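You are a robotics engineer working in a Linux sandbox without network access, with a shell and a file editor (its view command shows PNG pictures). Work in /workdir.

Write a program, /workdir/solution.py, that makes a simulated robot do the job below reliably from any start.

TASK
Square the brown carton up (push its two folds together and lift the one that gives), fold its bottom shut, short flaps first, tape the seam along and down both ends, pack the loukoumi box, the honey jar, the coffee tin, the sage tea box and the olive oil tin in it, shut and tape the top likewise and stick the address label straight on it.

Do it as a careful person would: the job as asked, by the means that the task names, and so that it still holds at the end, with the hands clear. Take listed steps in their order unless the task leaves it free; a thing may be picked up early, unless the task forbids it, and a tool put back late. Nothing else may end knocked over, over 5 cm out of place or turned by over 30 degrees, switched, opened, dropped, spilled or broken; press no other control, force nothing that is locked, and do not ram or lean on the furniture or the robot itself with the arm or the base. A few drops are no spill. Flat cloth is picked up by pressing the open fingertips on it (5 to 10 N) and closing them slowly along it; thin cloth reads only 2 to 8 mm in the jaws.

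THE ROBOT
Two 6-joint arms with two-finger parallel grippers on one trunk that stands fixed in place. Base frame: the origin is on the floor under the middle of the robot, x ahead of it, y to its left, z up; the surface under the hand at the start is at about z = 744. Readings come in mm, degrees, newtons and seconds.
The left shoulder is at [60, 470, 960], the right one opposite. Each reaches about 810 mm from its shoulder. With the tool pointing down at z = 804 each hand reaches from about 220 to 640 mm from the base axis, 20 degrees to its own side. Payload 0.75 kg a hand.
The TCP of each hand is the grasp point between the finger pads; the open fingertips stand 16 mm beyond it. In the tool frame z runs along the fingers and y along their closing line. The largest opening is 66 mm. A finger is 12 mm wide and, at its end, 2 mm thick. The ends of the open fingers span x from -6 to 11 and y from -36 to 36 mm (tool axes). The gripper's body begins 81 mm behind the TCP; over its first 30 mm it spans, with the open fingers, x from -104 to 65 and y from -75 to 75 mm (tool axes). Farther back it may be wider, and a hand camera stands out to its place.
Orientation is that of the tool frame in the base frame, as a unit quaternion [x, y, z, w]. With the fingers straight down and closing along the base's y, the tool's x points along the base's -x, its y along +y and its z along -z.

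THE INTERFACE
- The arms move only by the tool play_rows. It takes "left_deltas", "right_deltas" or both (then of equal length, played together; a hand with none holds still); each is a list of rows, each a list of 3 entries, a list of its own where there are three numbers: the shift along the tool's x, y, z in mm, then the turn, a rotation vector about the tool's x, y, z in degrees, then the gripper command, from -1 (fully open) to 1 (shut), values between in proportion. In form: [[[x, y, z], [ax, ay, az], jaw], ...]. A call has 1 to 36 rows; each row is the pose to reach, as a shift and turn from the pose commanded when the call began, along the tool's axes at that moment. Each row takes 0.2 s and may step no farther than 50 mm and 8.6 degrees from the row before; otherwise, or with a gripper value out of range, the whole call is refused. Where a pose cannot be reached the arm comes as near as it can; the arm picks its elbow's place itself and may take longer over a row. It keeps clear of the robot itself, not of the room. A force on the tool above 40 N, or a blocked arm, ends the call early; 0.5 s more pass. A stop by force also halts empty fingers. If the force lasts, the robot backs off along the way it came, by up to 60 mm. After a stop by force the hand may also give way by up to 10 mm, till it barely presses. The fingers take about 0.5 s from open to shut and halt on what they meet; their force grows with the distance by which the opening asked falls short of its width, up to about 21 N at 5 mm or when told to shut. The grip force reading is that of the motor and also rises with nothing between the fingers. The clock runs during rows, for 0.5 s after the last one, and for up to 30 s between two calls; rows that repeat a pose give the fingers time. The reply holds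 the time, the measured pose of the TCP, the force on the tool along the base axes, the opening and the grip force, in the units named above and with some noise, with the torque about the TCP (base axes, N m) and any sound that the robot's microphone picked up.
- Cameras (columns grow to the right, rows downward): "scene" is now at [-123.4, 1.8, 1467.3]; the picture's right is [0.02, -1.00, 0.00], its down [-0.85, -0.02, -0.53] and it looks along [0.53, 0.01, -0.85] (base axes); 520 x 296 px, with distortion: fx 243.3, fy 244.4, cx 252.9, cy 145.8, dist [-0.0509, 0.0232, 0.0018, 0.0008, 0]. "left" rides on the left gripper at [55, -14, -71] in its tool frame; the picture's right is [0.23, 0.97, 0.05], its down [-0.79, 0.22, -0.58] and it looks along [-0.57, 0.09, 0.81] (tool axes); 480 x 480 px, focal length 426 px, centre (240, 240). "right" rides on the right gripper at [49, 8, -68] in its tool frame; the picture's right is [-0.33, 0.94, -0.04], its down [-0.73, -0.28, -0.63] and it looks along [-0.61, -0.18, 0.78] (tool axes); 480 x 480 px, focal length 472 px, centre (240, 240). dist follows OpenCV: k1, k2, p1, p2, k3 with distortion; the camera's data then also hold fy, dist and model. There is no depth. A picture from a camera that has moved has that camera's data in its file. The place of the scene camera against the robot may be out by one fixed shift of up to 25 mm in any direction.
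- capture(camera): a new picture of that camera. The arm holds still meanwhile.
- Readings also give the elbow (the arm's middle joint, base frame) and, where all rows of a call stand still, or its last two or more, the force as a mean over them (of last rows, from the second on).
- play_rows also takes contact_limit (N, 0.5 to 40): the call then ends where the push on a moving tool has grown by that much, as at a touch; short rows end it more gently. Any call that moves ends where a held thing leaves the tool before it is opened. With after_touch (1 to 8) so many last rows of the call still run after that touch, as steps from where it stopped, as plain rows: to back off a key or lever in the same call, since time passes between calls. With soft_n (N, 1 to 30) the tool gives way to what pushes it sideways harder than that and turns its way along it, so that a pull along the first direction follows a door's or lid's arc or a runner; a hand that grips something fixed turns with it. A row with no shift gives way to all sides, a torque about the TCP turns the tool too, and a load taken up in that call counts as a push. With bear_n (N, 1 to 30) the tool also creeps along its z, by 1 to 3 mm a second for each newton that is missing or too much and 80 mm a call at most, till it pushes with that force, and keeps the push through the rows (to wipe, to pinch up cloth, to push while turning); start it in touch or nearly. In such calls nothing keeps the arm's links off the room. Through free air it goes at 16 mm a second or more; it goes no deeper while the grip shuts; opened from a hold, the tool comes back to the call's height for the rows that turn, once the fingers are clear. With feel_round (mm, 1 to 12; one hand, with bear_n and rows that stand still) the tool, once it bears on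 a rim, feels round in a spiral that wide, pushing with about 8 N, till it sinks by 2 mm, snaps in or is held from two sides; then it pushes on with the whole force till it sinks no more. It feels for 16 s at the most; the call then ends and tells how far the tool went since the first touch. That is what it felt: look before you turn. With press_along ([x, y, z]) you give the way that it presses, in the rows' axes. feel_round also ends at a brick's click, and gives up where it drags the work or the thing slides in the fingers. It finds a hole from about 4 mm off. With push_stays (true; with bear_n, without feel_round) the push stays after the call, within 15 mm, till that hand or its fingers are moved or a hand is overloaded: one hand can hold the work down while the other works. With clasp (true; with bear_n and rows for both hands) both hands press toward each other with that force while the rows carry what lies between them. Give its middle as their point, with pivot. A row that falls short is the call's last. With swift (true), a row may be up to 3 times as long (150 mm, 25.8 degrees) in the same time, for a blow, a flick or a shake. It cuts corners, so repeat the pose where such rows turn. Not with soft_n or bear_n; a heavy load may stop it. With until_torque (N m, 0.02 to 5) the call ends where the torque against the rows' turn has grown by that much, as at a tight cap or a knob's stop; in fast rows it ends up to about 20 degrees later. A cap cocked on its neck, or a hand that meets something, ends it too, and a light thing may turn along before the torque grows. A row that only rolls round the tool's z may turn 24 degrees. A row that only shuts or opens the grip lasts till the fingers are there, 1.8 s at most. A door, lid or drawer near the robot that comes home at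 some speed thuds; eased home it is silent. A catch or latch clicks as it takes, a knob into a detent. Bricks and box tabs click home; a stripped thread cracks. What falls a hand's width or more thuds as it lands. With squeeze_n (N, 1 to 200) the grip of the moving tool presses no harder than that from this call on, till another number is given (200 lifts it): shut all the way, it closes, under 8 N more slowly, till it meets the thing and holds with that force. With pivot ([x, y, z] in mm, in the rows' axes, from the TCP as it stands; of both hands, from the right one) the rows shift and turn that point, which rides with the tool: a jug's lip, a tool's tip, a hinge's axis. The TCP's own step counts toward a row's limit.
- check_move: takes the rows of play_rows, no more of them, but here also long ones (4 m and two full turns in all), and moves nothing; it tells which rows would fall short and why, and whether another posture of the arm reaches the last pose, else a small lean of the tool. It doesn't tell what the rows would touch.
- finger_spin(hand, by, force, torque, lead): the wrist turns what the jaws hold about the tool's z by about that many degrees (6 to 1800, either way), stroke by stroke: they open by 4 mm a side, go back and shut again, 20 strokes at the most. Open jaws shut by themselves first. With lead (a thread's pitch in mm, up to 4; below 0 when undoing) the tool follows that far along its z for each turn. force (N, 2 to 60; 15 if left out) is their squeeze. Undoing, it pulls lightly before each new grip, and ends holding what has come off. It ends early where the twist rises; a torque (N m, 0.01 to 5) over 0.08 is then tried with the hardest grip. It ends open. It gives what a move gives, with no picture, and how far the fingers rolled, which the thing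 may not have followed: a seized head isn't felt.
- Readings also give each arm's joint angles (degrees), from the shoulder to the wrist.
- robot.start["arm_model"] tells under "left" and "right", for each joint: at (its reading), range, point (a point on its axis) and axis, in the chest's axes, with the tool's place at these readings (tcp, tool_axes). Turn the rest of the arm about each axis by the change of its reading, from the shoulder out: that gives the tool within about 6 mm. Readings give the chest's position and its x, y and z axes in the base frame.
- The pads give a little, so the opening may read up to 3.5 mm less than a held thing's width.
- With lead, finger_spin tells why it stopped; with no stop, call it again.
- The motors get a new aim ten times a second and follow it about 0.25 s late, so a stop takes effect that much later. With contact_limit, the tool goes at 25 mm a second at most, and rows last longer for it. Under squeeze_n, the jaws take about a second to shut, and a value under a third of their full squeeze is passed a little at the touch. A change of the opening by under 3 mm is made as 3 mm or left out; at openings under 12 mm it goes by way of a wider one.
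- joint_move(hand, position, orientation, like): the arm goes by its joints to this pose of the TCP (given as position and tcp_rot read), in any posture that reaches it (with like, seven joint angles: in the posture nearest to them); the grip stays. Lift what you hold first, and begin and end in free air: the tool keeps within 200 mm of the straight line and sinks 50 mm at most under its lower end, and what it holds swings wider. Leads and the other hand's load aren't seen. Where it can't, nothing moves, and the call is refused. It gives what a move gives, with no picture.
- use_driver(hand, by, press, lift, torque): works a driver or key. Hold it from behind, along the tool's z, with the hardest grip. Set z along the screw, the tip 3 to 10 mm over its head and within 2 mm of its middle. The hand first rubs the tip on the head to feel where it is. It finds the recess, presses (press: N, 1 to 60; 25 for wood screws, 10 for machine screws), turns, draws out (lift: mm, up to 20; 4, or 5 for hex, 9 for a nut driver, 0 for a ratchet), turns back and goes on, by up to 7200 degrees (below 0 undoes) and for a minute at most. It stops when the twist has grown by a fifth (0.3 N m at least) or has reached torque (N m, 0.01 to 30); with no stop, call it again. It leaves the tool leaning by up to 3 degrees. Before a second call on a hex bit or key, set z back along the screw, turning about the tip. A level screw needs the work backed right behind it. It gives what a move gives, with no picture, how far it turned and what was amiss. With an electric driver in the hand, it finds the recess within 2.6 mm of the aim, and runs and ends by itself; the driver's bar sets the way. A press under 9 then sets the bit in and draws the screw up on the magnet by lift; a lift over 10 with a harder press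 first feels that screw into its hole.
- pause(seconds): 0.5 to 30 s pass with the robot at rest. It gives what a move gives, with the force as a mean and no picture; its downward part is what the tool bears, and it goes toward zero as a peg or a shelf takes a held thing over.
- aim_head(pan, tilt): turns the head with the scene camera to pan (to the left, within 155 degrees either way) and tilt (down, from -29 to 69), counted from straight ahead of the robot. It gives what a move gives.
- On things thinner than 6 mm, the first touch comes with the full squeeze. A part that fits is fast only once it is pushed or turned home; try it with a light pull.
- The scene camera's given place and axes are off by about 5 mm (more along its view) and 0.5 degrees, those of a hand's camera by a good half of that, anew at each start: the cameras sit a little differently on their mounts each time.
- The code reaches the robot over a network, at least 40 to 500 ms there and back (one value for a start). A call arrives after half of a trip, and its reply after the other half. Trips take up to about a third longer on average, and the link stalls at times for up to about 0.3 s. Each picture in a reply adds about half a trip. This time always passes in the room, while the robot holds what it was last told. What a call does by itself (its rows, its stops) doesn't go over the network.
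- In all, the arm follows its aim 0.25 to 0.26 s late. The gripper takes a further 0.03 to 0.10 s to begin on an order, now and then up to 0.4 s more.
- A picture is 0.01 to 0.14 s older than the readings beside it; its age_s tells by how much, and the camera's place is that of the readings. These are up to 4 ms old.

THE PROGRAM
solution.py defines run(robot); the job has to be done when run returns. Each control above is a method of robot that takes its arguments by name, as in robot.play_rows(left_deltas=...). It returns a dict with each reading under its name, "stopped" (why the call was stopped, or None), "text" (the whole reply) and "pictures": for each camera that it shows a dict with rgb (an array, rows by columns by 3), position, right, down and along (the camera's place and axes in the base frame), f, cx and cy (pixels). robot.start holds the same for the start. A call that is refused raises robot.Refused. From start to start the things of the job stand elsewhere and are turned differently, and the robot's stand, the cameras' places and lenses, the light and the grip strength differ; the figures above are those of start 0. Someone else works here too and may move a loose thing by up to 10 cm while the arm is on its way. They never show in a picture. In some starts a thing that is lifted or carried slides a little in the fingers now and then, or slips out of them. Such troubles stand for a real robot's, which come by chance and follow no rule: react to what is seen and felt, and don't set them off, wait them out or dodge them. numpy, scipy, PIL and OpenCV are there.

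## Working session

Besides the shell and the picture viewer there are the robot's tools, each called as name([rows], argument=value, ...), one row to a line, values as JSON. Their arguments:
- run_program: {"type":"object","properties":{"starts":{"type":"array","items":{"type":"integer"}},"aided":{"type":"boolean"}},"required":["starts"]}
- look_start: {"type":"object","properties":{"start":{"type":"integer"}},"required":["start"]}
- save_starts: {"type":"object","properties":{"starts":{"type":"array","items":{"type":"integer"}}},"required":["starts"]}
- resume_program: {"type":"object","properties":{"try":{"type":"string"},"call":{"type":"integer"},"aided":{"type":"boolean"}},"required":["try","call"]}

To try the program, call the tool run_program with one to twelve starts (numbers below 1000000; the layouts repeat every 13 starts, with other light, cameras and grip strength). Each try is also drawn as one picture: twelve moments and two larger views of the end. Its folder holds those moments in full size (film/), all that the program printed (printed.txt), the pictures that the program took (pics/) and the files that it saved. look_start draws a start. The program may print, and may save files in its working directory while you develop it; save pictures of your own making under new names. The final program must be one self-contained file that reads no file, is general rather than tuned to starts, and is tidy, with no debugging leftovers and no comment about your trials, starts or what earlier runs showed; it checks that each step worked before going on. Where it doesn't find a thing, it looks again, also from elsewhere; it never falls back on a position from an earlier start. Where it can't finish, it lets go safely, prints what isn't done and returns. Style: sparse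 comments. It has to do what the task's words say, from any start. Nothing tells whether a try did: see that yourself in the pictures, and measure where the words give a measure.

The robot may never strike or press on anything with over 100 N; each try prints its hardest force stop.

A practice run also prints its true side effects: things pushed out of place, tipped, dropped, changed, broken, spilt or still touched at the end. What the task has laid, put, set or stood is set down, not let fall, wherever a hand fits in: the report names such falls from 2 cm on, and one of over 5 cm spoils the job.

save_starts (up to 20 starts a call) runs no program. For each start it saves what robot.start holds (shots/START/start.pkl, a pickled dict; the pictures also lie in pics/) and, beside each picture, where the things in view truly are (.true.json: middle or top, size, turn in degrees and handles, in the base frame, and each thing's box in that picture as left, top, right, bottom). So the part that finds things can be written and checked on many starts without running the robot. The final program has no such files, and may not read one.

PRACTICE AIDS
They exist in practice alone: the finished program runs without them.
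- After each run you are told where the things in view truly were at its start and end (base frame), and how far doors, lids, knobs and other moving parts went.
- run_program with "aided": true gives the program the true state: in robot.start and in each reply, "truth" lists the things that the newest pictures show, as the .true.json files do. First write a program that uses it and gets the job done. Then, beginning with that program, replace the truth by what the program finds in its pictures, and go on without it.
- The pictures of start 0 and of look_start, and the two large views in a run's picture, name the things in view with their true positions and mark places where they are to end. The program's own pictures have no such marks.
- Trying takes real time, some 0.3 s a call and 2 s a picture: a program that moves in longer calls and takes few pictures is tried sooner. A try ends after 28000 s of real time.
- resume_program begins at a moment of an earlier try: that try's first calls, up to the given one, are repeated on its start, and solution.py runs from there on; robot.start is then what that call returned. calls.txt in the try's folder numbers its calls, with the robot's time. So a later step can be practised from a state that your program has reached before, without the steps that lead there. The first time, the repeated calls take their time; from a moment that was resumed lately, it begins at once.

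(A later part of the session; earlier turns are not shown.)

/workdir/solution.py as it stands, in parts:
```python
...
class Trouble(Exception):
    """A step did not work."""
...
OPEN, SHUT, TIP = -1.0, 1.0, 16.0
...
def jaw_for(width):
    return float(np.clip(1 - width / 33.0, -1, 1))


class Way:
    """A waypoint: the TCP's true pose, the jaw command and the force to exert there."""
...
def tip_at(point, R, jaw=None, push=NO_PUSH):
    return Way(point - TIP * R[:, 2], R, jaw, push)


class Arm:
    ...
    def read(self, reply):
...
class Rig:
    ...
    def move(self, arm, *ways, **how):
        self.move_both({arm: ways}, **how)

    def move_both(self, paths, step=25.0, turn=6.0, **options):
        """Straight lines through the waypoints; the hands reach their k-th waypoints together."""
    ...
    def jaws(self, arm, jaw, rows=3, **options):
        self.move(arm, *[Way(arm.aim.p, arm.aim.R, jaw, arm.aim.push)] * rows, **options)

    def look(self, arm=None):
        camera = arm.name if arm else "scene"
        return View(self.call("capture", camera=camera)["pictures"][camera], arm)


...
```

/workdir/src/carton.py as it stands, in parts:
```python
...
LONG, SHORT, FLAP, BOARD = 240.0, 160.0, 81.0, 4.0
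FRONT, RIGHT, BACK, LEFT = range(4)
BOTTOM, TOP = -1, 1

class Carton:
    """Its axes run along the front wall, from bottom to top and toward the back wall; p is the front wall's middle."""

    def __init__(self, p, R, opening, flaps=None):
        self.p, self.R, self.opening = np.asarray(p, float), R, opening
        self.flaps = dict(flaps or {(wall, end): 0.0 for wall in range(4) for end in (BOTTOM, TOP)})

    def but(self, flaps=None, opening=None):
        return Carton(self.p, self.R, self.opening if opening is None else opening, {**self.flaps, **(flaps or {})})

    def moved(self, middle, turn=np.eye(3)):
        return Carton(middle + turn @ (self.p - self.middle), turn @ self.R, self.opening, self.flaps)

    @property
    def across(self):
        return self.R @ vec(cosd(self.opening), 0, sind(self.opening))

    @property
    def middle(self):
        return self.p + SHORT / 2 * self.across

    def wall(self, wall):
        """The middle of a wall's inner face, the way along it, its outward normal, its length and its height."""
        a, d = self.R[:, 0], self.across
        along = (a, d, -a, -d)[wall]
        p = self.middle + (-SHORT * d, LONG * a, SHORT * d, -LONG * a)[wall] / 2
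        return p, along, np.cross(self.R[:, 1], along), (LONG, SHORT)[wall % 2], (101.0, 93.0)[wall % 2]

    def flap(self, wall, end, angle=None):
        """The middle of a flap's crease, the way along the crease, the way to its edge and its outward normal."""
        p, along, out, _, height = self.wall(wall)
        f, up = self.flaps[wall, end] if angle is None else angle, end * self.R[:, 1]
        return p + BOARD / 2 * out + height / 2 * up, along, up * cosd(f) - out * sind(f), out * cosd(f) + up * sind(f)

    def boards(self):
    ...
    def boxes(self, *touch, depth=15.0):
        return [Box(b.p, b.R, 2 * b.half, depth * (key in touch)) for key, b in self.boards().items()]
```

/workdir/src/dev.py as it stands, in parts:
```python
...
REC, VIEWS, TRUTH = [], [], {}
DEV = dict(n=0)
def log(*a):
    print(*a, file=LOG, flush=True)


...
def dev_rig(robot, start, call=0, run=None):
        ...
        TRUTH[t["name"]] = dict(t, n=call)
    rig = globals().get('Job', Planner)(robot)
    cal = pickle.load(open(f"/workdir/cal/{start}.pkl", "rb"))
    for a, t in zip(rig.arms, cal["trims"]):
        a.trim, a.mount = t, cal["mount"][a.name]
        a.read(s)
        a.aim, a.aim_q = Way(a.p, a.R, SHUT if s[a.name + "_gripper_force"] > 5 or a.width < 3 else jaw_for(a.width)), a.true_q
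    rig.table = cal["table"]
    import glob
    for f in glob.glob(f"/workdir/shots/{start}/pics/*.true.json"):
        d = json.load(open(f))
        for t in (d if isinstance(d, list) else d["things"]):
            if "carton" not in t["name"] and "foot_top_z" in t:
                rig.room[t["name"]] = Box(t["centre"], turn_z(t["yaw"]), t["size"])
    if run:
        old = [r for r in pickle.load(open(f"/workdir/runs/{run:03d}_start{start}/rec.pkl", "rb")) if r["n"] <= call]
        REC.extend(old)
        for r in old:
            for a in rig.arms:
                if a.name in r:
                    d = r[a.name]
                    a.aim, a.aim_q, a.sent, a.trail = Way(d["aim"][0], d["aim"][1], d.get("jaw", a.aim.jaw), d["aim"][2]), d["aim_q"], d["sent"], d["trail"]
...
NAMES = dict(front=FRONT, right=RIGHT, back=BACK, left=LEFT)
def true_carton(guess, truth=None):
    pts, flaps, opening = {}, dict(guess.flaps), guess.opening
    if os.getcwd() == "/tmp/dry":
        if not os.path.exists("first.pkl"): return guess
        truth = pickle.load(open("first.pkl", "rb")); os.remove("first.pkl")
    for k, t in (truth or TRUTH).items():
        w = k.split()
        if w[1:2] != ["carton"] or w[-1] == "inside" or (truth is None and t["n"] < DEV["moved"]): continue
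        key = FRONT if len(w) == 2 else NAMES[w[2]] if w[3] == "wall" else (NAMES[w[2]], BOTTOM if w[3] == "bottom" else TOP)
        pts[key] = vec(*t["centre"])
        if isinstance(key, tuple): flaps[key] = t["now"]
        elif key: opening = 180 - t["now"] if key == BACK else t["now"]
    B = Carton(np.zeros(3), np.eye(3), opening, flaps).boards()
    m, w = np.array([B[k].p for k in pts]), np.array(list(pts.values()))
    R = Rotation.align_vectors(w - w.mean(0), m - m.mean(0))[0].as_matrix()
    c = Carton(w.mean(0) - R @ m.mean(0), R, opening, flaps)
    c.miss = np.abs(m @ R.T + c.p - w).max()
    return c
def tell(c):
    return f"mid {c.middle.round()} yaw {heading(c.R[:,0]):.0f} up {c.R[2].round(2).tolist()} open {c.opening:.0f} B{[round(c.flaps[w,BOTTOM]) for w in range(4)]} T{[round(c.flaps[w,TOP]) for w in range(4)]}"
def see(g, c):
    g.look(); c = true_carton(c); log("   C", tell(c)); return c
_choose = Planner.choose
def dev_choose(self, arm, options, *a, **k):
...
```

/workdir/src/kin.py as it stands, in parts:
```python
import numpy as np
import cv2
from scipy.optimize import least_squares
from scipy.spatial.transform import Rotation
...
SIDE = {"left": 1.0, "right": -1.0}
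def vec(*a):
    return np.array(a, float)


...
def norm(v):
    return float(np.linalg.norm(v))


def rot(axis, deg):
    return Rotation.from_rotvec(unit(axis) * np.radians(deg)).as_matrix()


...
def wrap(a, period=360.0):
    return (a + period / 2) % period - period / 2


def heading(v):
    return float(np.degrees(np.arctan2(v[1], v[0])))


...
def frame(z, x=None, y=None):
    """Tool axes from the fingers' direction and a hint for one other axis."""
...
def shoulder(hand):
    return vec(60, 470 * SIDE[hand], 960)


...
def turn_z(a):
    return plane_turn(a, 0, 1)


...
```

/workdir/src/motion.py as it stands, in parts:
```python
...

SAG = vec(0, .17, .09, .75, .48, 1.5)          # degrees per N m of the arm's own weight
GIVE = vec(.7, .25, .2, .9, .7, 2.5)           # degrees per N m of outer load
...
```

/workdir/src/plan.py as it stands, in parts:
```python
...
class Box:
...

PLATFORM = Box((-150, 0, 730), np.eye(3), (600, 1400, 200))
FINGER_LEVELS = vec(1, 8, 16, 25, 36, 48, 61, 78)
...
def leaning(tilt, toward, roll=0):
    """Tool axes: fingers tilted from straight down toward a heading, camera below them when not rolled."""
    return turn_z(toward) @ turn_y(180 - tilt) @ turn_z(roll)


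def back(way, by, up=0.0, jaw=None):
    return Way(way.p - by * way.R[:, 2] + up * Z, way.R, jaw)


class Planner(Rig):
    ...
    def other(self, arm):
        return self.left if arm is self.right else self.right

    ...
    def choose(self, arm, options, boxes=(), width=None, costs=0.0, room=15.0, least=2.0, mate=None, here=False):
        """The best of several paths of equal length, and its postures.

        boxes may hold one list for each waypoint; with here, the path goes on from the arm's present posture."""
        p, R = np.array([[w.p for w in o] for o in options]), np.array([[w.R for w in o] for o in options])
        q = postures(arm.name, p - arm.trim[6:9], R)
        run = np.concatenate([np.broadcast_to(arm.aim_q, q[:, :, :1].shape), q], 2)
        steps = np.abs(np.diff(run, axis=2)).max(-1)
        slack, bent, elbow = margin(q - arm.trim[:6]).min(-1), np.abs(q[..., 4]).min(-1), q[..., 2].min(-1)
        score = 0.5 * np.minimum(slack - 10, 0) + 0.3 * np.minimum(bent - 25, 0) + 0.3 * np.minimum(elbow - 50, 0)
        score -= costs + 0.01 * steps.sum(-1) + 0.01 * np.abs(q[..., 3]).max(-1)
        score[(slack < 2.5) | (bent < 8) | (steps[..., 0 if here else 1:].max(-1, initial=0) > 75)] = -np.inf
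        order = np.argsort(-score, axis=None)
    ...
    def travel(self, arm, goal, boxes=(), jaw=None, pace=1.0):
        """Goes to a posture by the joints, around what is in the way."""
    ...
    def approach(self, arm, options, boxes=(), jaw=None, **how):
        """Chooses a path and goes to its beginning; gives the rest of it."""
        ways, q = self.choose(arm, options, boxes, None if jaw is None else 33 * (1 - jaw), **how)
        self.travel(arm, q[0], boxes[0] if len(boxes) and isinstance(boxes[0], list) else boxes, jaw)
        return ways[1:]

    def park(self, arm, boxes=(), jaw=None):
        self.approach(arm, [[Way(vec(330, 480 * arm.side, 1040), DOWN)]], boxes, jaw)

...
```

View /workdir/v/a.png

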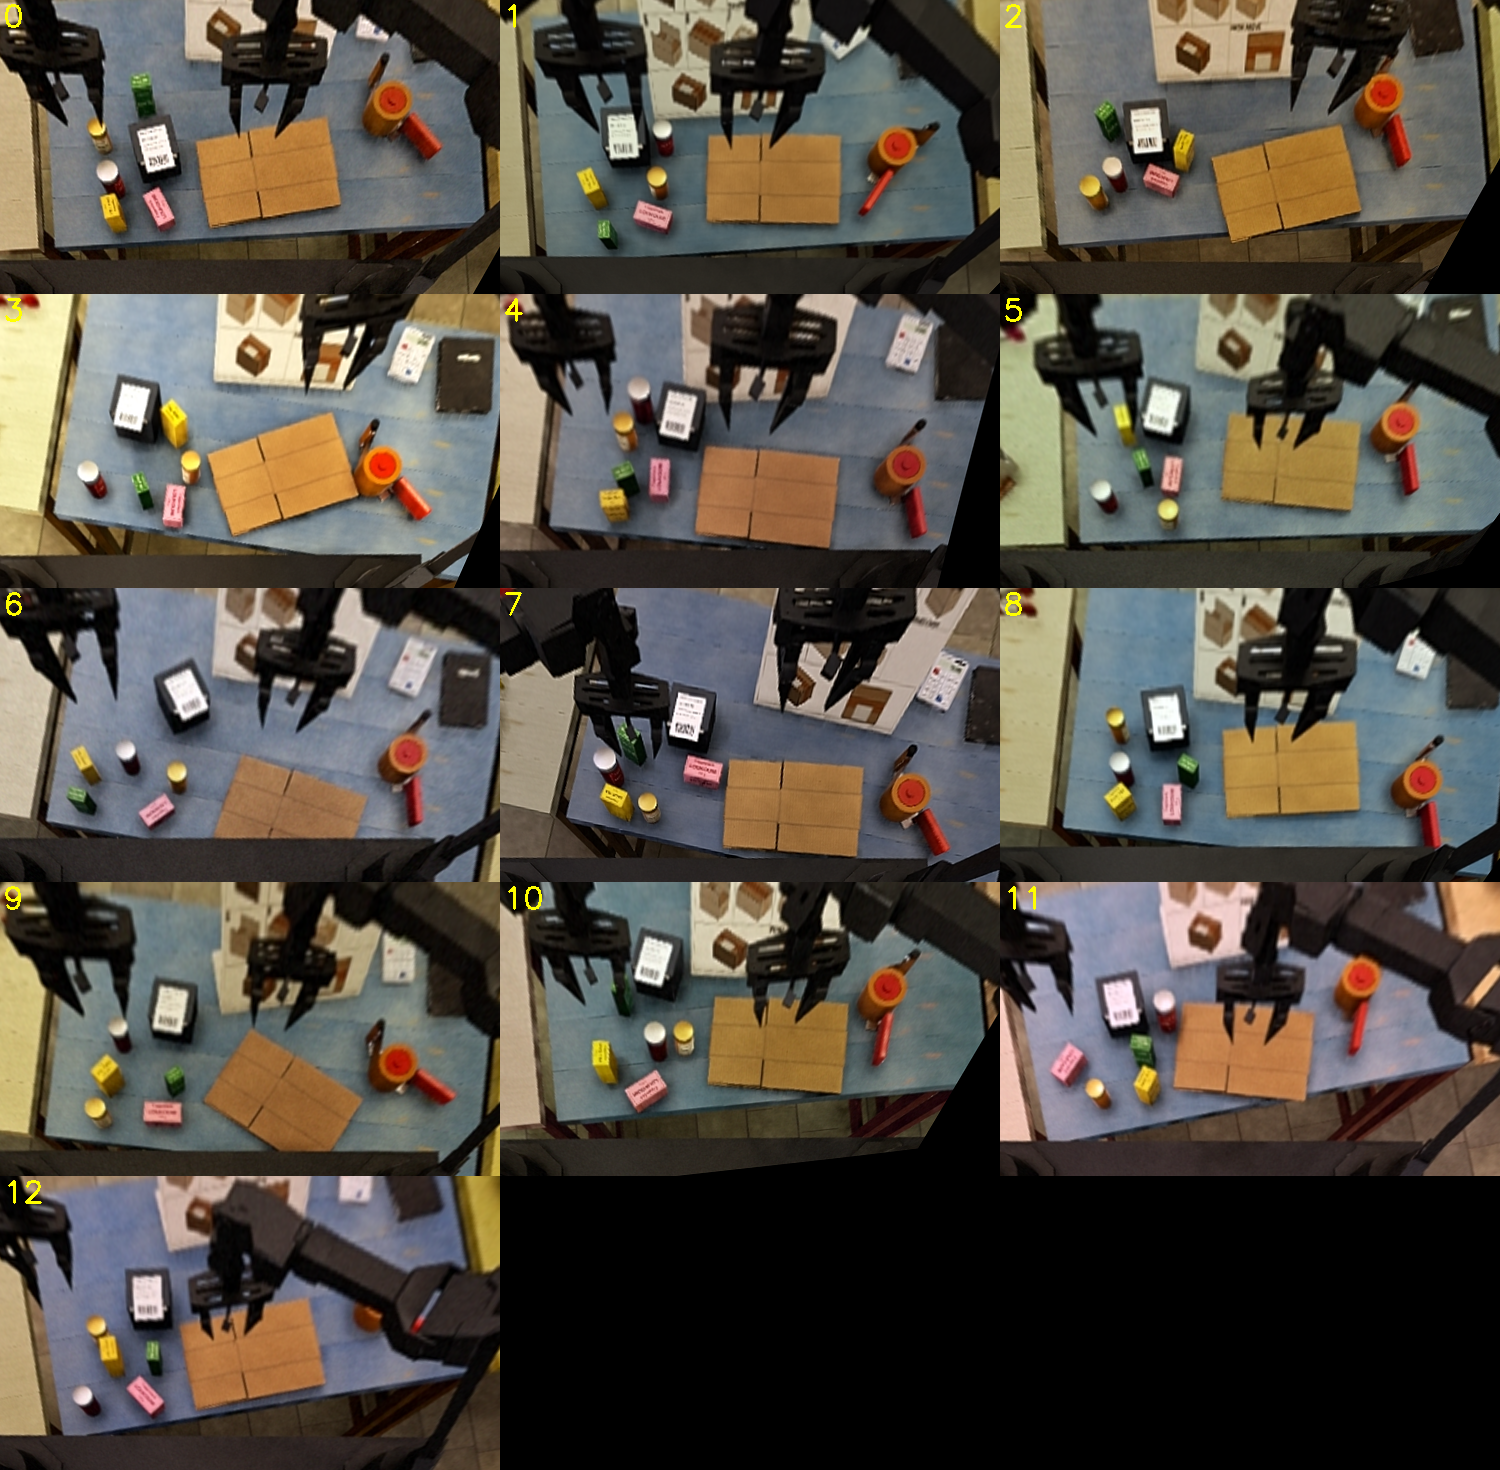

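```bash
cd /workdir; mkdir -p old; cp src/*.py old/; grep -n "def main" -A16 runs/036_start0/solution.py | tail -17; grep -n "def main" -A12 runs/037_start0/solution.py | tail -13; ./lq 36 | grep -e ' C ' | tail -4; ./lq 37 | grep -e ' C '; cat ba.py | head -40; grep -n "def main" -A25 runs/00[4-6]_start0/solution.py | cut -d- -f3- | tail -40
```

```text
867:def main(robot):
868-    g,L,R,c=setup(robot,89,28)
869-    a,n=c.R[:,0],c.R[:,2]
870-    def on(wall,f,s,r):
871-        p,al,way,out=c.flap(wall,BOTTOM,f);return p+(80-s)*c.across+r*way+2*out
872-    RL=leaning(62,heading(a),180)
873-    fs=(25,40,52,65,78,98)
874-    E=lambda f,rho,gap,push,s=50,z=0: edge_pose(on(RIGHT,f,s,45)+z*Z,-a,n,rho,gap,push,dip=8+(98-f)*.4)
875-    RL=leaning(62,heading(a),90)
876-    wr=g.approach(R,[[back(E(25,10,66,0),40)]+[E(f,10,66,4*(f>60)+8*(f>90)) for f in fs]],[c.boxes()]+[[]]*6,OPEN)
877-    wl=g.approach(L,[[tip_at(on(LEFT,f,115,45),RL,push=-(4*(f>60)+6*(f>90))*Z) for f in (10,)+fs]],[c.boxes()]+[[]]*6,SHUT)
878-    g.move_both({L:wl,R:wr},step=8);see(g,c)
879-    for rho,gap,f in ((50,66,14),(85,66,14),(90,48,14),(90,32,14)):
880-        g.move(R,E(98,rho,gap,f),turn=5);see(g,c)
881-    for rho,gap,f,s,z in ((60,36,7,66,5),(30,55,6,98,6),(5,66,9,118,6)):
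882-        g.move(R,E(98,rho,gap,f,s,z),turn=5);see(g,c)
867:def main(robot):
868-    g,L,R,c=setup(robot,99,36)
869-    a,n=c.R[:,0],c.R[:,2]
870-    def on(wall,f,s,r):
871-        p,al,way,out=c.flap(wall,BOTTOM,f);return p+(80-s)*c.across+r*way+2*out
872-    E=lambda f,rho,gap,push,s=50,z=0: edge_pose(on(RIGHT,f,s,45)+z*Z,-a,n,rho,gap,push,dip=8+(98-f)*.4)
873-    for rho,gap,f,s,z in ((80,66,2,52,7),(60,66,2,75,8),(40,66,3,98,8),(20,66,5,115,7),(5,66,12,122,4)):
874-        g.move(R,E(98,rho,gap,f,s,z),turn=5);see(g,c)
875-    g.move(L,back(L.aim,0,10),back(L.aim,80,20));c=see(g,c)
876-    def lo(wall,f,s,r,RR,push=0,jaw=None):
877-        p,al,way,out=c.flap(wall,BOTTOM,f);return tip_at(p+s*a+r*way+2*out,RR,jaw,-push*Z)
878-    RL=leaning(55,heading(a)+50,180-45)
879-    ws=g.approach(L,[[lo(FRONT,f,-10,70,RL,3*(f>50)) for f in (-25,0,15,30,45,55,75,91)]],[c.boxes()]+[[]]*7,SHUT)
 C mid [417 -146 876] yaw -83  open 88 B[-2, 99, -1, 94] T[0, 0, 0, 0]
 C mid [413 -147 876] yaw -83  open 88 B[-2, 98, 15, 94] T[2, 0, 0, 0]
 C mid [414 -147 876] yaw -83  open 88 B[-2, 97, 48, 94] T[2, 0, 0, 0]
 C mid [414 -147 876] yaw -83  open 88 B[-2, 97, 61, 94] T[2, 0, 0, 0]
 C mid [414 -147 876] yaw -83  open 88 B[-2, 97, 48, 94] T[2, 0, 0, 0]
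 C mid [411 -149 876] yaw -84  open 88 B[-2, 88, 39, 94] T[3, 0, 0, 0]
 C mid [410 -149 876] yaw -84  open 88 B[-2, 88, 40, 94] T[4, 0, 0, 0]
 C mid [410 -149 876] yaw -84  open 88 B[-2, 89, 48, 94] T[4, 0, 0, 0]
 C mid [410 -149 876] yaw -84  open 88 B[-2, 89, 74, 94] T[4, 0, 0, 0]
 C mid [410 -149 876] yaw -84  open 88 B[-2, 90, 90, 94] T[4, 0, 0, 0]
 C mid [412 -149 876] yaw -84  open 88 B[-2, 90, 90, 90] T[2, 0, 0, 0]
 C mid [430 -148 875] yaw -83  open 88 B[-1, 90, 90, 90] T[-3, 0, 0, 0]
 C mid [453 -160 875] yaw -92  open 88 B[2, 90, 90, 90] T[-3, 0, 0, 0]
 C mid [444 -162 876] yaw -94  open 88 B[1, 89, 52, 86] T[0, 0, 0, 0]
import pickle,sys,json,glob
sys.path.insert(0,'src')
from kin import *
import scipy.sparse as sp
np.set_printoptions(precision=1,suppress=True,linewidth=170)
run=sys.argv[1]
REC=pickle.load(open(run+'/rec.pkl','rb'))
V=[]
for r in REC:
    if r['f']=='capture' and r['kw']['camera']!='scene':
        h=r['kw']['camera'];c=r['r']['pictures'][h];a=r['arms'][h]
        V.append(dict(h=h,c=c,p=a['p'],R=a['R'],q=a['q'],cp=a['cp'],cR=a['cR'],C=Rotation.from_matrix(np.column_stack([c['right'],c['down'],c['along']])).as_matrix()))
sift=cv2.SIFT_create(900,contrastThreshold=0.02)
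for h in SIDE:
    m=np.percentile([v['c']['rgb'].max(2) for v in V if v['h']==h],80,axis=0)
    mask=cv2.erode((m>70).astype(np.uint8),np.ones((15,15)))
    for v in V:
        if v['h']==h:
            k,d=sift.detectAndCompute(cv2.cvtColor(v['c']['rgb'],cv2.COLOR_RGB2GRAY),mask)
            v['u']=(np.array([x.pt for x in k])+0.25-240)/v['c']['f']; v['d']=np.sqrt(d/d.sum(1,keepdims=True))
par={}
def find(x):
    while par.setdefault(x,x)!=x: x=par[x]
    return x
for i,a in enumerate(V):
    for j,b in enumerate(V[:i]):
        S=a['d']@b['d'].T; o=np.argpartition(-S,1,axis=1)[:,:2]; r=np.arange(len(S)); d=np.sqrt(np.maximum(2-2*S[r[:,None],o],0))
        ok=(d[:,0]<0.75*d[:,1])&(S.argmax(0)[o[:,0]]==r)
        if ok.sum()<18: continue
        ia,ib=r[ok],o[ok,0]
        E,m=cv2.findEssentialMat(a['u'][ia],b['u'][ib],np.eye(3),cv2.RANSAC,0.999,1.2/430)
        if m is None or m.sum()<15: continue
        for x,y in zip(ia[m[:,0]>0],ib[m[:,0]>0]): par[find((i,x))]=find((j,y))
T={}
for x in list(par): T.setdefault(find(x),[]).append(x)
T=[t for t in T.values() if len(t)>=3 and len({i for i,_ in t})==len(t)]
P=[];O=[]
for t in T:
    A=np.zeros((3,3));b=np.zeros(3);ds=[]
    for i,k in t:
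    b.go((R,[(h+Z*40,G)]),step=15); b.snap('right')
    b.go((R,[(h+Z*3,G)]),step=10); b.snap('right')
    b.go((R,[(h+Z*3,G,1)]*3)); b.snap('right')
    b.go((R,[(h+Z*150,G)]),step=15); b.snap('right')
    G2=rot(Z,90)@D
    b.go((R,[(vec(400,-200,1000),G2)]),step=25); b.snap('right'); b.snap('scene')
    V=rot(Z,-90)@rot(Y,-52)@D
    b.go((L,[(vec(400,150,1000),V)]));b.snap('left')
    b.go((L,[(vec(400,70,1000),V)]));b.snap('left')
    b.go((R,[(vec(300,-180,1000),rot(Z,60)@D)]),step=25); b.snap('left')
    b.go((R,[(vec(260,-120,1000),rot(Z,20)@D)]),step=25); b.snap('left')
    b.go((L,[(vec(330,170,1050),V)]));b.snap('left')
    b.go((R,[(vec(480,-180,1000),rot(Z,135)@D)]),step=25); b.snap('left')

runs/006_start0/solution.py:205:def main(b):
    L,R=b.L,b.R
    D=frame(-Z,x=-X)
    b.go((L,[(vec(250,600,1080),D)]),(R,[(vec(250,-600,1080),D)]))
    b.call('aim_head',pan=0,tilt=45); b.snap('scene')
    rng=np.random.default_rng(1)
    for a in (L,R):
        s=SIDE[a.name]
        c=b.robot.start['pictures'][a.name]
        R0=Rotation.from_quat(b.robot.start[a.name+'_tcp_rot']).as_matrix()
        C=R0.T@np.column_stack([c['right'],c['down'],c['along']])
        P=[]
        while len(P)<34:
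            p=vec(rng.uniform(280,560),s*rng.uniform(-100,400),rng.uniform(930,1080))
            t=vec(rng.uniform(500,900),rng.uniform(-200,150),rng.uniform(760,860))
            Rt=frame(t-p+70*Z*-1,y=Z)@rot(Z,rng.uniform(-130,130))@C.T
            Rt=Rotation.from_matrix(Rt).as_matrix()
            qs=[q for q in postures(a.name,p,Rt) if margin(q)>8 and q[2]>25 and abs(q[3])<100]
            if qs and Rt[2,2]<-0.2: P.append((qs[0],p,Rt))
        q=a.q
        while P:
            k=np.argmin([abs(x[0]-q).max() for x in P]); q,p,Rt=P.pop(k)
            try: b.jump(a,p,Rt,q)
            except b.robot.Refused as e: log('refused',e); continue
            log('   dq',a.q-q)
            b.snap(a.name)
```

```bash
cd /workdir; python3 - <<'E'
s=open('src/carton.py').read()
s=s.replace("BOTTOM, TOP = -1, 1","HEAD, FOOT = -1, 1").replace("(BOTTOM, TOP)","(HEAD, FOOT)")
s=s.replace('''"""Its axes run along the front wall, from bottom to top and toward the back wall; p is the front wall's middle."""''',
'''"""p is the front wall's middle; the axes run to the right, from head to foot and toward the back wall.

    The head is the end that is being worked on: first the bottom, then the top."""''')
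s=s.replace('''    @property
    def across(self):''','''    def half_turned(self):
        """The same carton, with its walls named from the other side."""
        return Carton(self.p + SHORT * self.across, self.R * [-1, 1, -1], self.opening,
                      {((wall + 2) % 4, end): f for (wall, end), f in self.flaps.items()})

    def upended(self):
        """The same carton, with its other end named the head."""
        return Carton(self.p + SHORT * self.across, self.R * [1, -1, -1], 180 - self.opening,
                      {((2 - wall) % 4, -end): f for (wall, end), f in self.flaps.items()})

    @property
    def yaw(self):
        return heading(self.R[:, 0])

    @property
    def stand(self):
        """The height of its middle when it stands on its foot."""
        return 52.5 if self.flaps[FRONT, FOOT] > 45 else 131.5

    @property
    def across(self):''')
s+='''

class Thing:
    """p is its middle; its length lies along yaw."""

    def __init__(self, name, p, yaw, size):
        self.name, self.p, self.yaw, self.size = name, np.asarray(p, float), yaw, np.asarray(size, float)
        self.round = name in ("honey jar", "coffee tin")

    def at(self, p, yaw):
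        return Thing(self.name, p, yaw, self.size)

    def box(self):
        return Box(self.p, turn_z(self.yaw), self.size * (vec(.9, .9, 1) if self.round else 1))
'''
open('src/carton.py','w').write(s)
E
cat > src/sight.py <<'E'


class Sight(Planner):
    pass
E
cat > src/turn.py <<'E'


# ---------------------------------------------------------------- moving the carton

class Handling(Sight):
    def stand_up(self, spot, yaw):
        """Takes the lying carton by its upper flap and stands it on its foot."""
        c, arm = self.carton, self.right
        crease, along, way, out = c.flap(BACK, HEAD)
        start, goal = c.middle, vec(*spot[:2], self.table + c.stand - 1)

        def turn(t):
            return turn_z(t * wrap(yaw - c.yaw)) @ rot(c.R[:, 0], -90 * t)

        def carried(w, t, high=True):
            at = start + t * (goal - start)
            return Way((vec(*at[:2], self.table + 170) if high else at) + turn(t) @ (w.p - start), turn(t) @ w.R)

        options, costs = [], []
        for s, slant, flip in product((0, 25, -25), range(-10, 61, 10), (1, -1)):
            w = tip_at(crease + s * along + 45 * way, frame(rot(Z, slant) @ -way, y=flip * out))
            down = carried(w, 1, False)
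            options.append([back(w, 75), back(w, 35), w, *[carried(w, t) for t in np.linspace(0, 1, 7)], down, back(down, 75)])
            costs.append(0.05 * abs(s) + 0.03 * abs(slant - 25))
        ways = self.approach(arm, options, [c.boxes()] + [[]] * 11, OPEN, costs=np.array(costs))
        self.move(arm, *ways[:2], step=12)
        self.jaws(arm, SHUT, 4)
        self.move(arm, *ways[2:-2], step=14, turn=4)
        self.move(arm, ways[-2], step=7)
        self.jaws(arm, jaw_for(40))
        self.move(arm, ways[-1])
        self.carton = c.moved(goal + Z, turn(1))
        self.see_carton()

    def lay_over(self):
        """Clasps the end walls with the fingertips and lays the carton on its side, its foot toward the robot."""
        c = self.carton
        a, n, turn = c.R[:, 0], c.R[:, 2], rot(c.R[:, 0], -90)
        steps = [(0, 40, 145, 0), (0, 12, 131.5, 0), (0, 0, 131.5, 0), (0, 0, 131.5, 11),
                 *[(t, 0, 172, 11) for t in np.linspace(0, 1, 5)], (1, 0, 83, 11), (1, 0, 84, 0), (1, 40, 110, 0)]

        def way(arm, roll, t, out, height, push):
            inward, M = -c.wall(LEFT if arm is self.left else RIGHT)[2], rot(a, -90 * t)
            R = rot(np.cross(Z, inward), 5) @ M @ leaning(90, heading(inward), roll)
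            at = vec(*c.middle[:2], self.table + height) + M @ (-(124 + out) * inward - 48 * n + 18 * Z)
            return Way(at - R @ vec(2, 0, TIP), R, jaw_for(24), push * M @ inward)

        paths = {arm: self.approach(arm, [[way(arm, roll, *s) for s in steps] for roll in range(0, 360, 15)],
                                    [c.boxes()] + [[]] * (len(steps) - 1), jaw_for(24)) for arm in self.arms}
        self.move_both(paths, step=8, turn=5)
        self.carton = c.moved(vec(*c.middle[:2], self.table + 84), turn).upended()
        self.see_carton()
E
cat > src/pack.py <<'E'


# ---------------------------------------------------------------- packing

# Where each thing goes in the carton (along, across), and the heading and tilt with which the hand fits in.
LAYOUT = {"loukoumi box": (5, 14, 120, 22), "honey jar": (-72, -39, 230, 33), "coffee tin": (8, -40, 232, 32),
          "sage tea box": (25, 36, 90, 27), "olive oil tin": (-57, 37, 123, 27)}


def grip(thing, tilt, toward):
    return Way(thing.p + (thing.size[2] / 2 - 7) * Z, leaning(tilt, toward))


def carrying(thing, goal, tilt, toward, height):
    """Paths that take a thing to the goal with its foot at this height between, and end with this heading."""
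    starts = toward + np.arange(0, 360, 20) if thing.round else (thing.yaw, thing.yaw + 180)
    lift = height - thing.p[2] + thing.size[2] / 2
    paths = []
    for start in starts:
        a, b, least = grip(thing, tilt, start), grip(thing.at(goal, 0), tilt, toward), wrap(toward - start)
        for turn in [least] if thing.round or abs(least) < 60 else [least, least - 360 * np.sign(least)]:
            over = [Way(vec(*(a.p + t * (b.p - a.p))[:2], a.p[2] + lift), leaning(tilt, start + t * turn))
                    for t in np.linspace(0, 1, 7)]
            paths.append([back(a, 0, 75), back(a, 0, 35), a, *over, back(b, 0, 60), back(b, 0, 30), b])
    return paths


class Packing(Handling):
    def carry(self, arm, thing, plan):
        ways, q = plan
        self.travel(arm, q[0], self.carton.boxes() + [thing.box()], jaw_for(thing.size[1] + 24))
        self.move(arm, *ways[1:3], step=10)
        self.jaws(arm, SHUT, 7, squeeze_n=200 if "box" not in thing.name else 10)
        if abs(arm.width - thing.size[1]) > 8:
            raise Trouble(f"missed the {thing.name}")
        self.move(arm, *ways[3:-3], step=20)
        self.move(arm, *ways[-3:], step=10)
        self.jaws(arm, jaw_for(thing.size[1] + 12), squeeze_n=200)
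        self.move(arm, ways[-2], ways[-3], ways[-4], step=14)

    def plan_packing(self, thing, mate=None):
        c, (s, n, toward, tilt) = self.carton, LAYOUT[thing.name]
        goal = vec(*(c.middle + s * c.R[:, 0] + n * c.R[:, 2])[:2], self.table + 6 + thing.size[2] / 2)
        return self.choose(self.right, carrying(thing, goal, tilt, c.yaw + toward, self.table + 205), c.boxes(),
                           min(66, thing.size[1] + 20), mate=mate, room=8, least=3)

    def bring_near(self, thing):
        """Sets a thing down where the right hand can take it."""
        c, spots = self.carton, []
        for x, y in product(range(240, 560, 25), range(-150, 180, 25)):
            p = vec(x, y, thing.p[2])
            room = min(self.room_at(p), distance(p, c.boxes()) - 45) - thing.size[0] / 2
            if room > 8:
                spots.append((max(norm(p - shoulder(h)) for h in SIDE) - 2 * min(room, 45), x, y))
        for _, x, y in sorted(spots)[:40]:
            for yaw in (0,) if thing.round else (0, 30, 150, 60, 120, 90):
                there = thing.at((x, y, thing.p[2] - 1), yaw)
                options = [(path, tilt) for tilt in (10, 25, 40, 50)
                           for toward in (range(-120, 1, 30) if thing.round else (yaw, yaw + 180))
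                           for path in carrying(thing, there.p, tilt, toward, self.table + 100)]
                for arm in self.arms:
                    try:
                        self.plan_packing(there, mate=False)
                        plan = self.choose(arm, [o[0] for o in options], c.boxes(), min(66, thing.size[1] + 24),
                                           np.array([0.1 * o[1] for o in options]), least=6, mate=False)
                    except Trouble:
                        continue
                    self.park(self.other(arm), c.boxes())
                    self.carry(arm, thing, plan)
                    self.things[thing.name] = there.at(there.p + Z, yaw)
                    return self.park(arm, c.boxes())
        raise Trouble(f"no way to fetch the {thing.name}")

    def pack(self, name):
        thing = self.see_thing(name)
        del self.room[name]
        try:
            plan = self.plan_packing(thing)
        except Trouble:
            self.bring_near(thing)
            thing = self.see_thing(name)
            del self.room[name]
            plan = self.plan_packing(thing)
        self.carry(self.right, thing, plan)
        self.see_carton()

    def make_room(self):
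        """Pushes the loukoumi box to the right end wall."""
        c, arm = self.carton, self.right

        def way(s, n, z, toward, tilt):
            at = vec(*(c.middle + s * c.R[:, 0] + n * c.R[:, 2])[:2], self.table + z)
            return tip_at(at, leaning(tilt, c.yaw + toward))

        ways = [way(-36, 2, 215, 32, 8), way(-36, 2, 60, 32, 8), way(-36, 2, 24, 32, 8), way(10, 10, 24, 32, 14),
                way(58, 14, 24, 30, 22), way(45, 14, 30, 32, 20), way(35, 14, 215, 32, 20)]
        self.move(arm, *self.approach(arm, [ways], c.boxes(), jaw_for(30), least=-5), step=9)
        self.see_carton()


class Job(Packing):
    pass
E
python3 - <<'E'
s=open('/workdir/src/kin.py').read()
s=s.replace("import numpy as np\nimport cv2\n","from itertools import product\n\nimport cv2\nimport numpy as np\n");open('/workdir/src/kin.py','w').write(s)
s=open('/workdir/src/plan.py').read()
s=s.replace('''PLATFORM =''','''def distance(p, boxes):
    return min((norm(np.maximum(np.abs((p - b.p) @ b.R) - b.half, 0)) for b in boxes), default=1e3)


PLATFORM =''',1);open('/workdir/src/plan.py','w').write(s)
s=open('/workdir/src/dev.py').read()
s=s.replace("BOTTOM","HEAD").replace("TOP","FOOT")
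s=s.replace('''                rig.room[t["name"]] = Box(t["centre"], turn_z(t["yaw"]), t["size"])''','''                rig.things[t["name"]] = Thing(t["name"], t["centre"], t["yaw"], t["size"]); rig.room[t["name"]] = rig.things[t["name"]].box()''')
s=s.replace('''    import glob
''','''    import glob
    rig.things = {}
''')
i=s.index('def true_carton');j=s.index('def tell')
s=s[:i]+'''DRY = os.getcwd() == "/tmp/dry"
def namings(c):
    return [c, c.half_turned(), c.upended(), c.upended().half_turned()]
def true_carton(guess, truth=None):
    if DRY:
        if not os.path.exists("first.pkl"): return guess
        truth = pickle.load(open("first.pkl", "rb")); os.remove("first.pkl")
    pts, flaps, opening = {}, {}, None
    for k, t in (truth or TRUTH).items():
        w = k.split()
        if w[1:2] != ["carton"] or w[-1] == "inside" or (truth is None and t["n"] < DEV["moved"]): continue
        key = FRONT if len(w) == 2 else NAMES[w[2]] if w[3] == "wall" else (NAMES[w[2]], HEAD if w[3] == "bottom" else FOOT)
        pts[key] = vec(*t["centre"])
        if isinstance(key, tuple): flaps[key] = t["now"]
        elif key: opening = 180 - t["now"] if key == BACK else t["now"]
    if len(pts) < 3 or opening is None:
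        log("   no truth"); return guess
    B = Carton(np.zeros(3), np.eye(3), opening).but(flaps).boards()
    m, w = np.array([B[k].p for k in pts]), np.array(list(pts.values()))
    R = Rotation.align_vectors(w - w.mean(0), m - m.mean(0))[0].as_matrix()
    c = Carton(w.mean(0) - R @ m.mean(0), R, opening, {k: flaps.get(k, np.nan) for k in guess.flaps})
    c = max(namings(c), key=lambda k: np.trace(k.R.T @ guess.R))
    return c.but({k: f for k, f in guess.flaps.items() if np.isnan(c.flaps[k])})
def aided_carton(g, *a, **k):
    g.look(); g.look(g.left); g.look(g.right)
    g.carton = true_carton(g.carton); log("   C", DEV["n"], tell(g.carton)); return g.carton
def aided_thing(g, name):
    g.look(); t = TRUTH.get(name)
    if t and t["n"] >= DEV["moved"] and not DRY: g.things[name] = Thing(name, t["centre"], t["yaw"], t["size"])
    g.room[name] = g.things[name].box(); return g.things[name]
Job.see_carton, Job.see_thing = aided_carton, aided_thing
Job.room_at = lambda g, p: min(distance(p, g.room.values()), p[0] - 290)
def inside(g):
    c = g.carton
    for k in LAYOUT:
        t = TRUTH.get(k)
        if t and t["n"] >= DEV["moved"] and norm(t["centre"] - c.middle) < 150:
            log("   in", k, ((t["centre"] - c.middle) @ c.R)[[0, 2]].round(), "yaw %.0f" % wrap(t["yaw"] - c.yaw, 180), "tilt", t["tilt"], vec(*t["foot_top_z"]) - g.table)
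'''+s[j:]
s=s.replace('''def see(g, c):
    g.look(); c = true_carton(c); log("   C", tell(c)); return c
''','').replace("} B{","} H{").replace("} T{","} F{")
open('/workdir/src/dev.py','w').write(s)
E
cat > mk <<'E'
#!/bin/bash
cd /workdir; cat src/{kin,calib,motion,plan,carton,sight,turn,pack,dev}.py "$@" > solution.py; python3 -m py_compile solution.py
E
cat > f8.py <<'E'
def setup(robot,call,run,taped=False):
    g=dev_rig(robot,0,call,run=run)
    g.room['leaflet']=Box((904,-190,880),turn_z(9),(190,420,270))
    g.room['gun']=Box((618,-587,770),turn_z(40),(310,125,56))
    a=turn_z(-85)[:,0]
    g.carton=Carton((336,-153,876),rot(a,-90)@turn_z(-85),86).but({(w,FOOT if taped else HEAD):90 for w in range(4)})
    return g,g.left,g.right,g.see_carton()
E
cat > e8.py <<'E'
def main(robot):
    g,L,R,c=setup(robot,203,53);T=g.table
    g.lay_over();g.park(L,g.carton.boxes());g.stand_up((430,-260),-88)
    for k in LAYOUT:
        g.pack(k);inside(g)
        if 'louk' in k: g.make_room();inside(g)
E
./mk f8.py e8.py; time python3 dry.py 53 203; grep chose /tmp/dry/log.txt | tail -30
```

```text
['230 l p [359. 101. 774.] e [ 0.6 -1.1  3.4] [-0.3 -0.5 -0.1] q [ 55.  38.  91. -13.  51.  94.] F [-7.  5.  3.] w 66.0', '231 l p [359. 101. 774.] e [ 0.6 -1.1  3.4] [-0.3 -0.5 -0.1] q [ 55.  38.  91. -13.  51.  94.] F [-7.  5.  3.] w 0.0'] Traceback (most recent call last):
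    main(robot)
    g.pack(k);inside(g)
    self.bring_near(thing)
    self.carry(arm, thing, plan)
    raise Trouble(f"missed the {thing.name}")
<run_path>.Trouble: missed the loukoumi box


   chose l of 24 score -3.3 gap 24.7 tilt 87 toward -90 [ 40.  51.  79. -64. -59.  58.] 0.0s
   chose r of 24 score -2.3 gap 41.2 tilt 83 toward 90 [-21.  34. 109.  70.  96. 140.] 0.0s
   chose l of 1 score -1.4 gap 200.7 tilt 0 toward -180 [ -2. -17. 111.   0.  85.  -2.] 0.0s
   chose r of 48 score -11.8 gap 21.3 tilt 60 toward 92 [-1. 30. 91. 62. 78. 61.] 0.0s
   chose r of 3 score -9.1 gap 4.7 tilt 22 toward 32 [ 27.  25. 118.   7.  14. -11.] 0.0s
   chose l of 24 score -2.7 gap 31.9 tilt 10 toward 0 [ 58.  55.  59. -10.  62.  62.] 0.0s
   chose r of 1 score -0.6 gap 123.6 tilt 0 toward -180 [ -2. -17. 111.   0.  85.  -2.] 0.0s
real	0m2.500s
user	0m2.572s
sys	0m0.060s
```

```bash
cd /workdir; python3 - <<'E'
s=open('src/motion.py').read()
s=s.replace('''SAG = vec''','''def expect(holds, otherwise):
    if not holds:
        raise Trouble(otherwise)


SAG = vec''',1);open('src/motion.py','w').write(s)
s=open('src/pack.py').read()
s=s.replace('''        if abs(arm.width - thing.size[1]) > 8:
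            raise Trouble(f"missed the {thing.name}")
''','''        expect(abs(arm.width - thing.size[1]) < 8, f"missed the {thing.name}")
''');open('src/pack.py','w').write(s)
open('src/dev.py','a').write('''if DRY: expect = lambda *a: None
''')
E
./mk f8.py e8.py; time python3 dry.py 53 203; grep chose /tmp/dry/log.txt | grep -v "of 1 " | tail -30
```

```text
['312 r p [ 467. -284.  815.] e [ 0.6 -0.4  2. ] [ 0.2 -0.4  0. ] q [ 30.  21. 117. -36.  21.  58.] F [ 8. -2. -6.] w 54.0', '313 r p [ 468. -284. 1030.] e [ 1.6  0.1 17.7] [ 1.2 -2.   0. ] q [ 30.   1.  99. -15.  54.  32.] F [ 8. -2. -6.] w 54.0'] Traceback (most recent call last):
    main(robot)
    g.pack(k);inside(g)
    self.bring_near(thing)
    raise Trouble(f"no way to fetch the {thing.name}")
<run_path>.Trouble: no way to fetch the olive oil tin


   chose r of 3 score -5.5 gap 12.4 tilt 27 toward 35 [ 33.  25. 110.   3.  19.  -4.] 0.0s
   chose r of 3 score -5.5 gap 12.4 tilt 27 toward 35 [ 33.  25. 110.   3.  19.  -4.] 0.0s
   chose r of 3 score -8.3 gap 12.4 tilt 27 toward 35 [ 33.  25. 110.   3.  19.  -4.] 0.0s
   chose r of 3 score -8.3 gap 12.4 tilt 27 toward 35 [ 33.  25. 110.   3.  19.  -4.] 0.0s
   chose r of 3 score -16.1 gap 12.4 tilt 27 toward 35 [ 33.  25. 110.   3.  19.  -4.] 0.0s
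   chose r of 3 score -16.1 gap 12.4 tilt 27 toward 35 [ 33.  25. 110.   3.  19.  -4.] 0.0s
   chose r of 3 score -9.8 gap 12.4 tilt 27 toward 35 [ 33.  25. 110.   3.  19.  -4.] 0.0s
   chose r of 3 score -9.8 gap 12.4 tilt 27 toward 35 [ 33.  25. 110.   3.  19.  -4.] 0.0s
   chose r of 3 score -6.9 gap 11.4 tilt 27 toward 35 [ 33.  25. 110.   3.  19.  -4.] 0.0s
   chose r of 3 score -6.9 gap 11.4 tilt 27 toward 35 [ 33.  25. 110.   3.  19.  -4.] 0.0s
   chose r of 3 score -3.9 gap 12.4 tilt 27 toward 35 [ 33.  25. 110.   3.  19.  -4.] 0.0s
   chose r of 3 score -3.9 gap 12.4 tilt 27 toward 35 [ 33.  25. 110.   3.  19.  -4.] 0.0s
   chose r of 4 score -8.3 gap 12.4 tilt 27 toward 35 [ 33.  25. 110.   3.  19.  -4.] 0.0s
   chose r of 4 score -8.3 gap 12.4 tilt 27 toward 35 [ 33.  25. 110.   3.  19.  -4.] 0.0s
   chose r of 3 score -6.3 gap 9.8 tilt 27 toward 35 [ 33.  25. 110.   3.  19.  -4.] 0.0s
   chose r of 3 score -6.3 gap 9.8 tilt 27 toward 35 [ 33.  25. 110.   3.  19.  -4.] 0.0s
   chose r of 3 score -5.5 gap 12.4 tilt 27 toward 35 [ 33.  25. 110.   3.  19.  -4.] 0.0s
   chose r of 3 score -5.5 gap 12.4 tilt 27 toward 35 [ 33.  25. 110.   3.  19.  -4.] 0.0s
   chose r of 3 score -16.2 gap 12.4 tilt 27 toward 35 [ 33.  25. 110.   3.  19.  -4.] 0.0s
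   chose r of 3 score -16.2 gap 12.4 tilt 27 toward 35 [ 33.  25. 110.   3.  19.  -4.] 0.0s
   chose r of 3 score -9.7 gap 12.4 tilt 27 toward 35 [ 33.  25. 110.   3.  19.  -4.] 0.0s
   chose r of 3 score -9.7 gap 12.4 tilt 27 toward 35 [ 33.  25. 110.   3.  19.  -4.] 0.0s
   chose r of 3 score -10.1 gap 12.4 tilt 27 toward 35 [ 33.  25. 110.   3.  19.  -4.] 0.0s
   chose r of 3 score -10.1 gap 12.4 tilt 27 toward 35 [ 33.  25. 110.   3.  19.  -4.] 0.0s
   chose r of 3 score -9.7 gap 11.2 tilt 27 toward 35 [ 33.  25. 110.   3.  19.  -4.] 0.0s
   chose r of 3 score -9.7 gap 11.2 tilt 27 toward 35 [ 33.  25. 110.   3.  19.  -4.] 0.0s
   chose r of 3 score -3.9 gap 11.3 tilt 27 toward 35 [ 33.  25. 110.   3.  19.  -4.] 0.0s
   chose r of 3 score -3.9 gap 11.3 tilt 27 toward 35 [ 33.  25. 110.   3.  19.  -4.] 0.0s
   chose r of 4 score -15.7 gap 12.4 tilt 27 toward 35 [ 33.  25. 110.   3.  19.  -4.] 0.0s
   chose r of 4 score -15.7 gap 12.4 tilt 27 toward 35 [ 33.  25. 110.   3.  19.  -4.] 0.0s
real	0m6.979s
user	0m7.059s
sys	0m0.092s
```

```bash
cd /workdir; python3 - <<'E'
s=open('src/pack.py').read()
i=s.index('def grip(');j=s.index('class Packing')
s=s[:i]+'''def grip(thing, tilt, toward):
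    """The way down to a grip near the thing's top."""
    way = Way(thing.p + (thing.size[2] / 2 - 5 - 0.0022 * tilt ** 2) * Z, leaning(tilt, toward))
    return [back(way, 0, 75), back(way, 0, 35), way]


def carrying(thing, there, tilt, start, turn, height):
    """The path that takes a thing there, with its foot at this height between."""
    take, put = grip(thing, tilt, start), grip(there, tilt, start + turn)
    a, b = take[-1].p, put[-1].p
    level = a[2] + height - thing.p[2] + thing.size[2] / 2
    over = [Way(vec(*(a + t * (b - a))[:2], level), leaning(tilt, start + t * turn)) for t in np.linspace(0, 1, 7)]
    return take + over + put


'''+s[j:]
i=s.index('    def plan_packing');j=s.index('    def pack(')
s=s[:i]+'''    def plan_packing(self, thing, mate=None):
        c, (s, n, toward, tilt) = self.carton, LAYOUT[thing.name]
        there = thing.at((*(c.middle + s * c.R[:, 0] + n * c.R[:, 2])[:2], self.table + 6 + thing.size[2] / 2), 0)
        options = [carrying(thing, there, tilt, start, (c.yaw + toward - start) % 360 - around, self.table + 205)
                   for start in thing.yaw + np.arange(0, 360, 20 if thing.round else 180) for around in (0, 360)]
        return self.choose(self.right, options, c.boxes(), min(66, thing.size[1] + 20), mate=mate, room=8, least=3)

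    def handovers(self, thing):
        """Free places within both hands' reach from which the right hand can pack this thing."""
        spots, places = [], []
        for x, y in product(range(240, 560, 25), range(-150, 180, 25)):
            p = vec(x, y, thing.p[2] - 1)
            room = min(self.room_at(p), distance(p, self.carton.boxes()) - 45) - thing.size[0] / 2
            if room > 8:
                spots.append((max(norm(p - shoulder(hand)) for hand in SIDE) - 2 * min(room, 45), *p))
        for (cost, *p), yaw in product(sorted(spots)[:40], range(0, 180, 180 if thing.round else 20)):
            with suppress(Trouble):
                self.plan_packing(thing.at(p, yaw), mate=False)
                places.append((thing.at(p, yaw), 0.03 * cost - self.rating[0]))
            if len(places) > (8 if thing.round else 30):
                break
        return places

    def bring_near(self, thing):
        boxes, places, plans = self.carton.boxes(), self.handovers(thing), []
        sides = [0] if thing.round or thing.size[0] > 57 else [0, 90]
        for arm, tilt, side in product(self.arms, (12, 28, 42, 56, 70), sides):
            skews = [0] if thing.round or side or thing.size[1] > 46 else [0, -20, 20]
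            starts = list(product(thing.yaw + side + np.arange(0, 360, 15 if thing.round else 180), skews))
            ends = [(there, there.yaw + side + k, cost) for there, cost in places
                    for k in range(0, 360, 30 if thing.round else 180)]
            with suppress(Trouble):
                takes = [grip(thing, tilt, start + skew) for start, skew in starts]
                costs = np.array([0.4 * abs(skew) for _, skew in starts])
                start = sum(starts[takes.index(self.choose(arm, takes, boxes, 66, costs, least=4, mate=False)[0])])
                merit = self.rating[0] - 0.1 * tilt - 0.05 * side
                paths = [carrying(thing, there, tilt, start, wrap(end - start), self.table + 100) for there, end, _ in ends]
                plan = self.choose(arm, paths, boxes, 66, np.array([e[2] for e in ends]), least=4, mate=False)
                plans.append((merit + self.rating[0], arm, plan, ends[paths.index(plan[0])][0], side))
        expect(plans, f"no way to fetch the {thing.name}")
        _, arm, plan, there, side = max(plans, key=lambda p: p[0])
        self.park(self.other(arm), boxes)
        self.carry(arm, thing, plan, thing.size[0 if side else 1], 66)
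        self.things[thing.name] = there.at(there.p + Z, there.yaw)
        self.park(self.left, boxes)

'''+s[j:]
s=s.replace("def carry(self, arm, thing, plan):","def carry(self, arm, thing, plan, width, gape):").replace("jaw_for(thing.size[1] + 24))","OPEN)").replace("arm.width - thing.size[1]","arm.width - width").replace("jaw_for(thing.size[1] + 12)","jaw_for(gape)").replace("self.carry(self.right, thing, plan)","self.carry(self.right, thing, plan, thing.size[1], thing.size[1] + 12)")
open('src/pack.py','w').write(s)
s=open('src/kin.py').read()
open('src/kin.py','w').write("from contextlib import suppress\n"+s)
s=open('src/plan.py').read()
s=s.replace('''        p, R = np.array([[w.p for''','''        expect(options, f"no place for the {arm.name} hand")
        p, R = np.array([[w.p for''');open('src/plan.py','w').write(s)
E
./mk f8.py e8.py; time python3 dry.py 53 203
```

```text
dry ok
real	0m6.001s
user	0m6.089s
sys	0m0.088s
```

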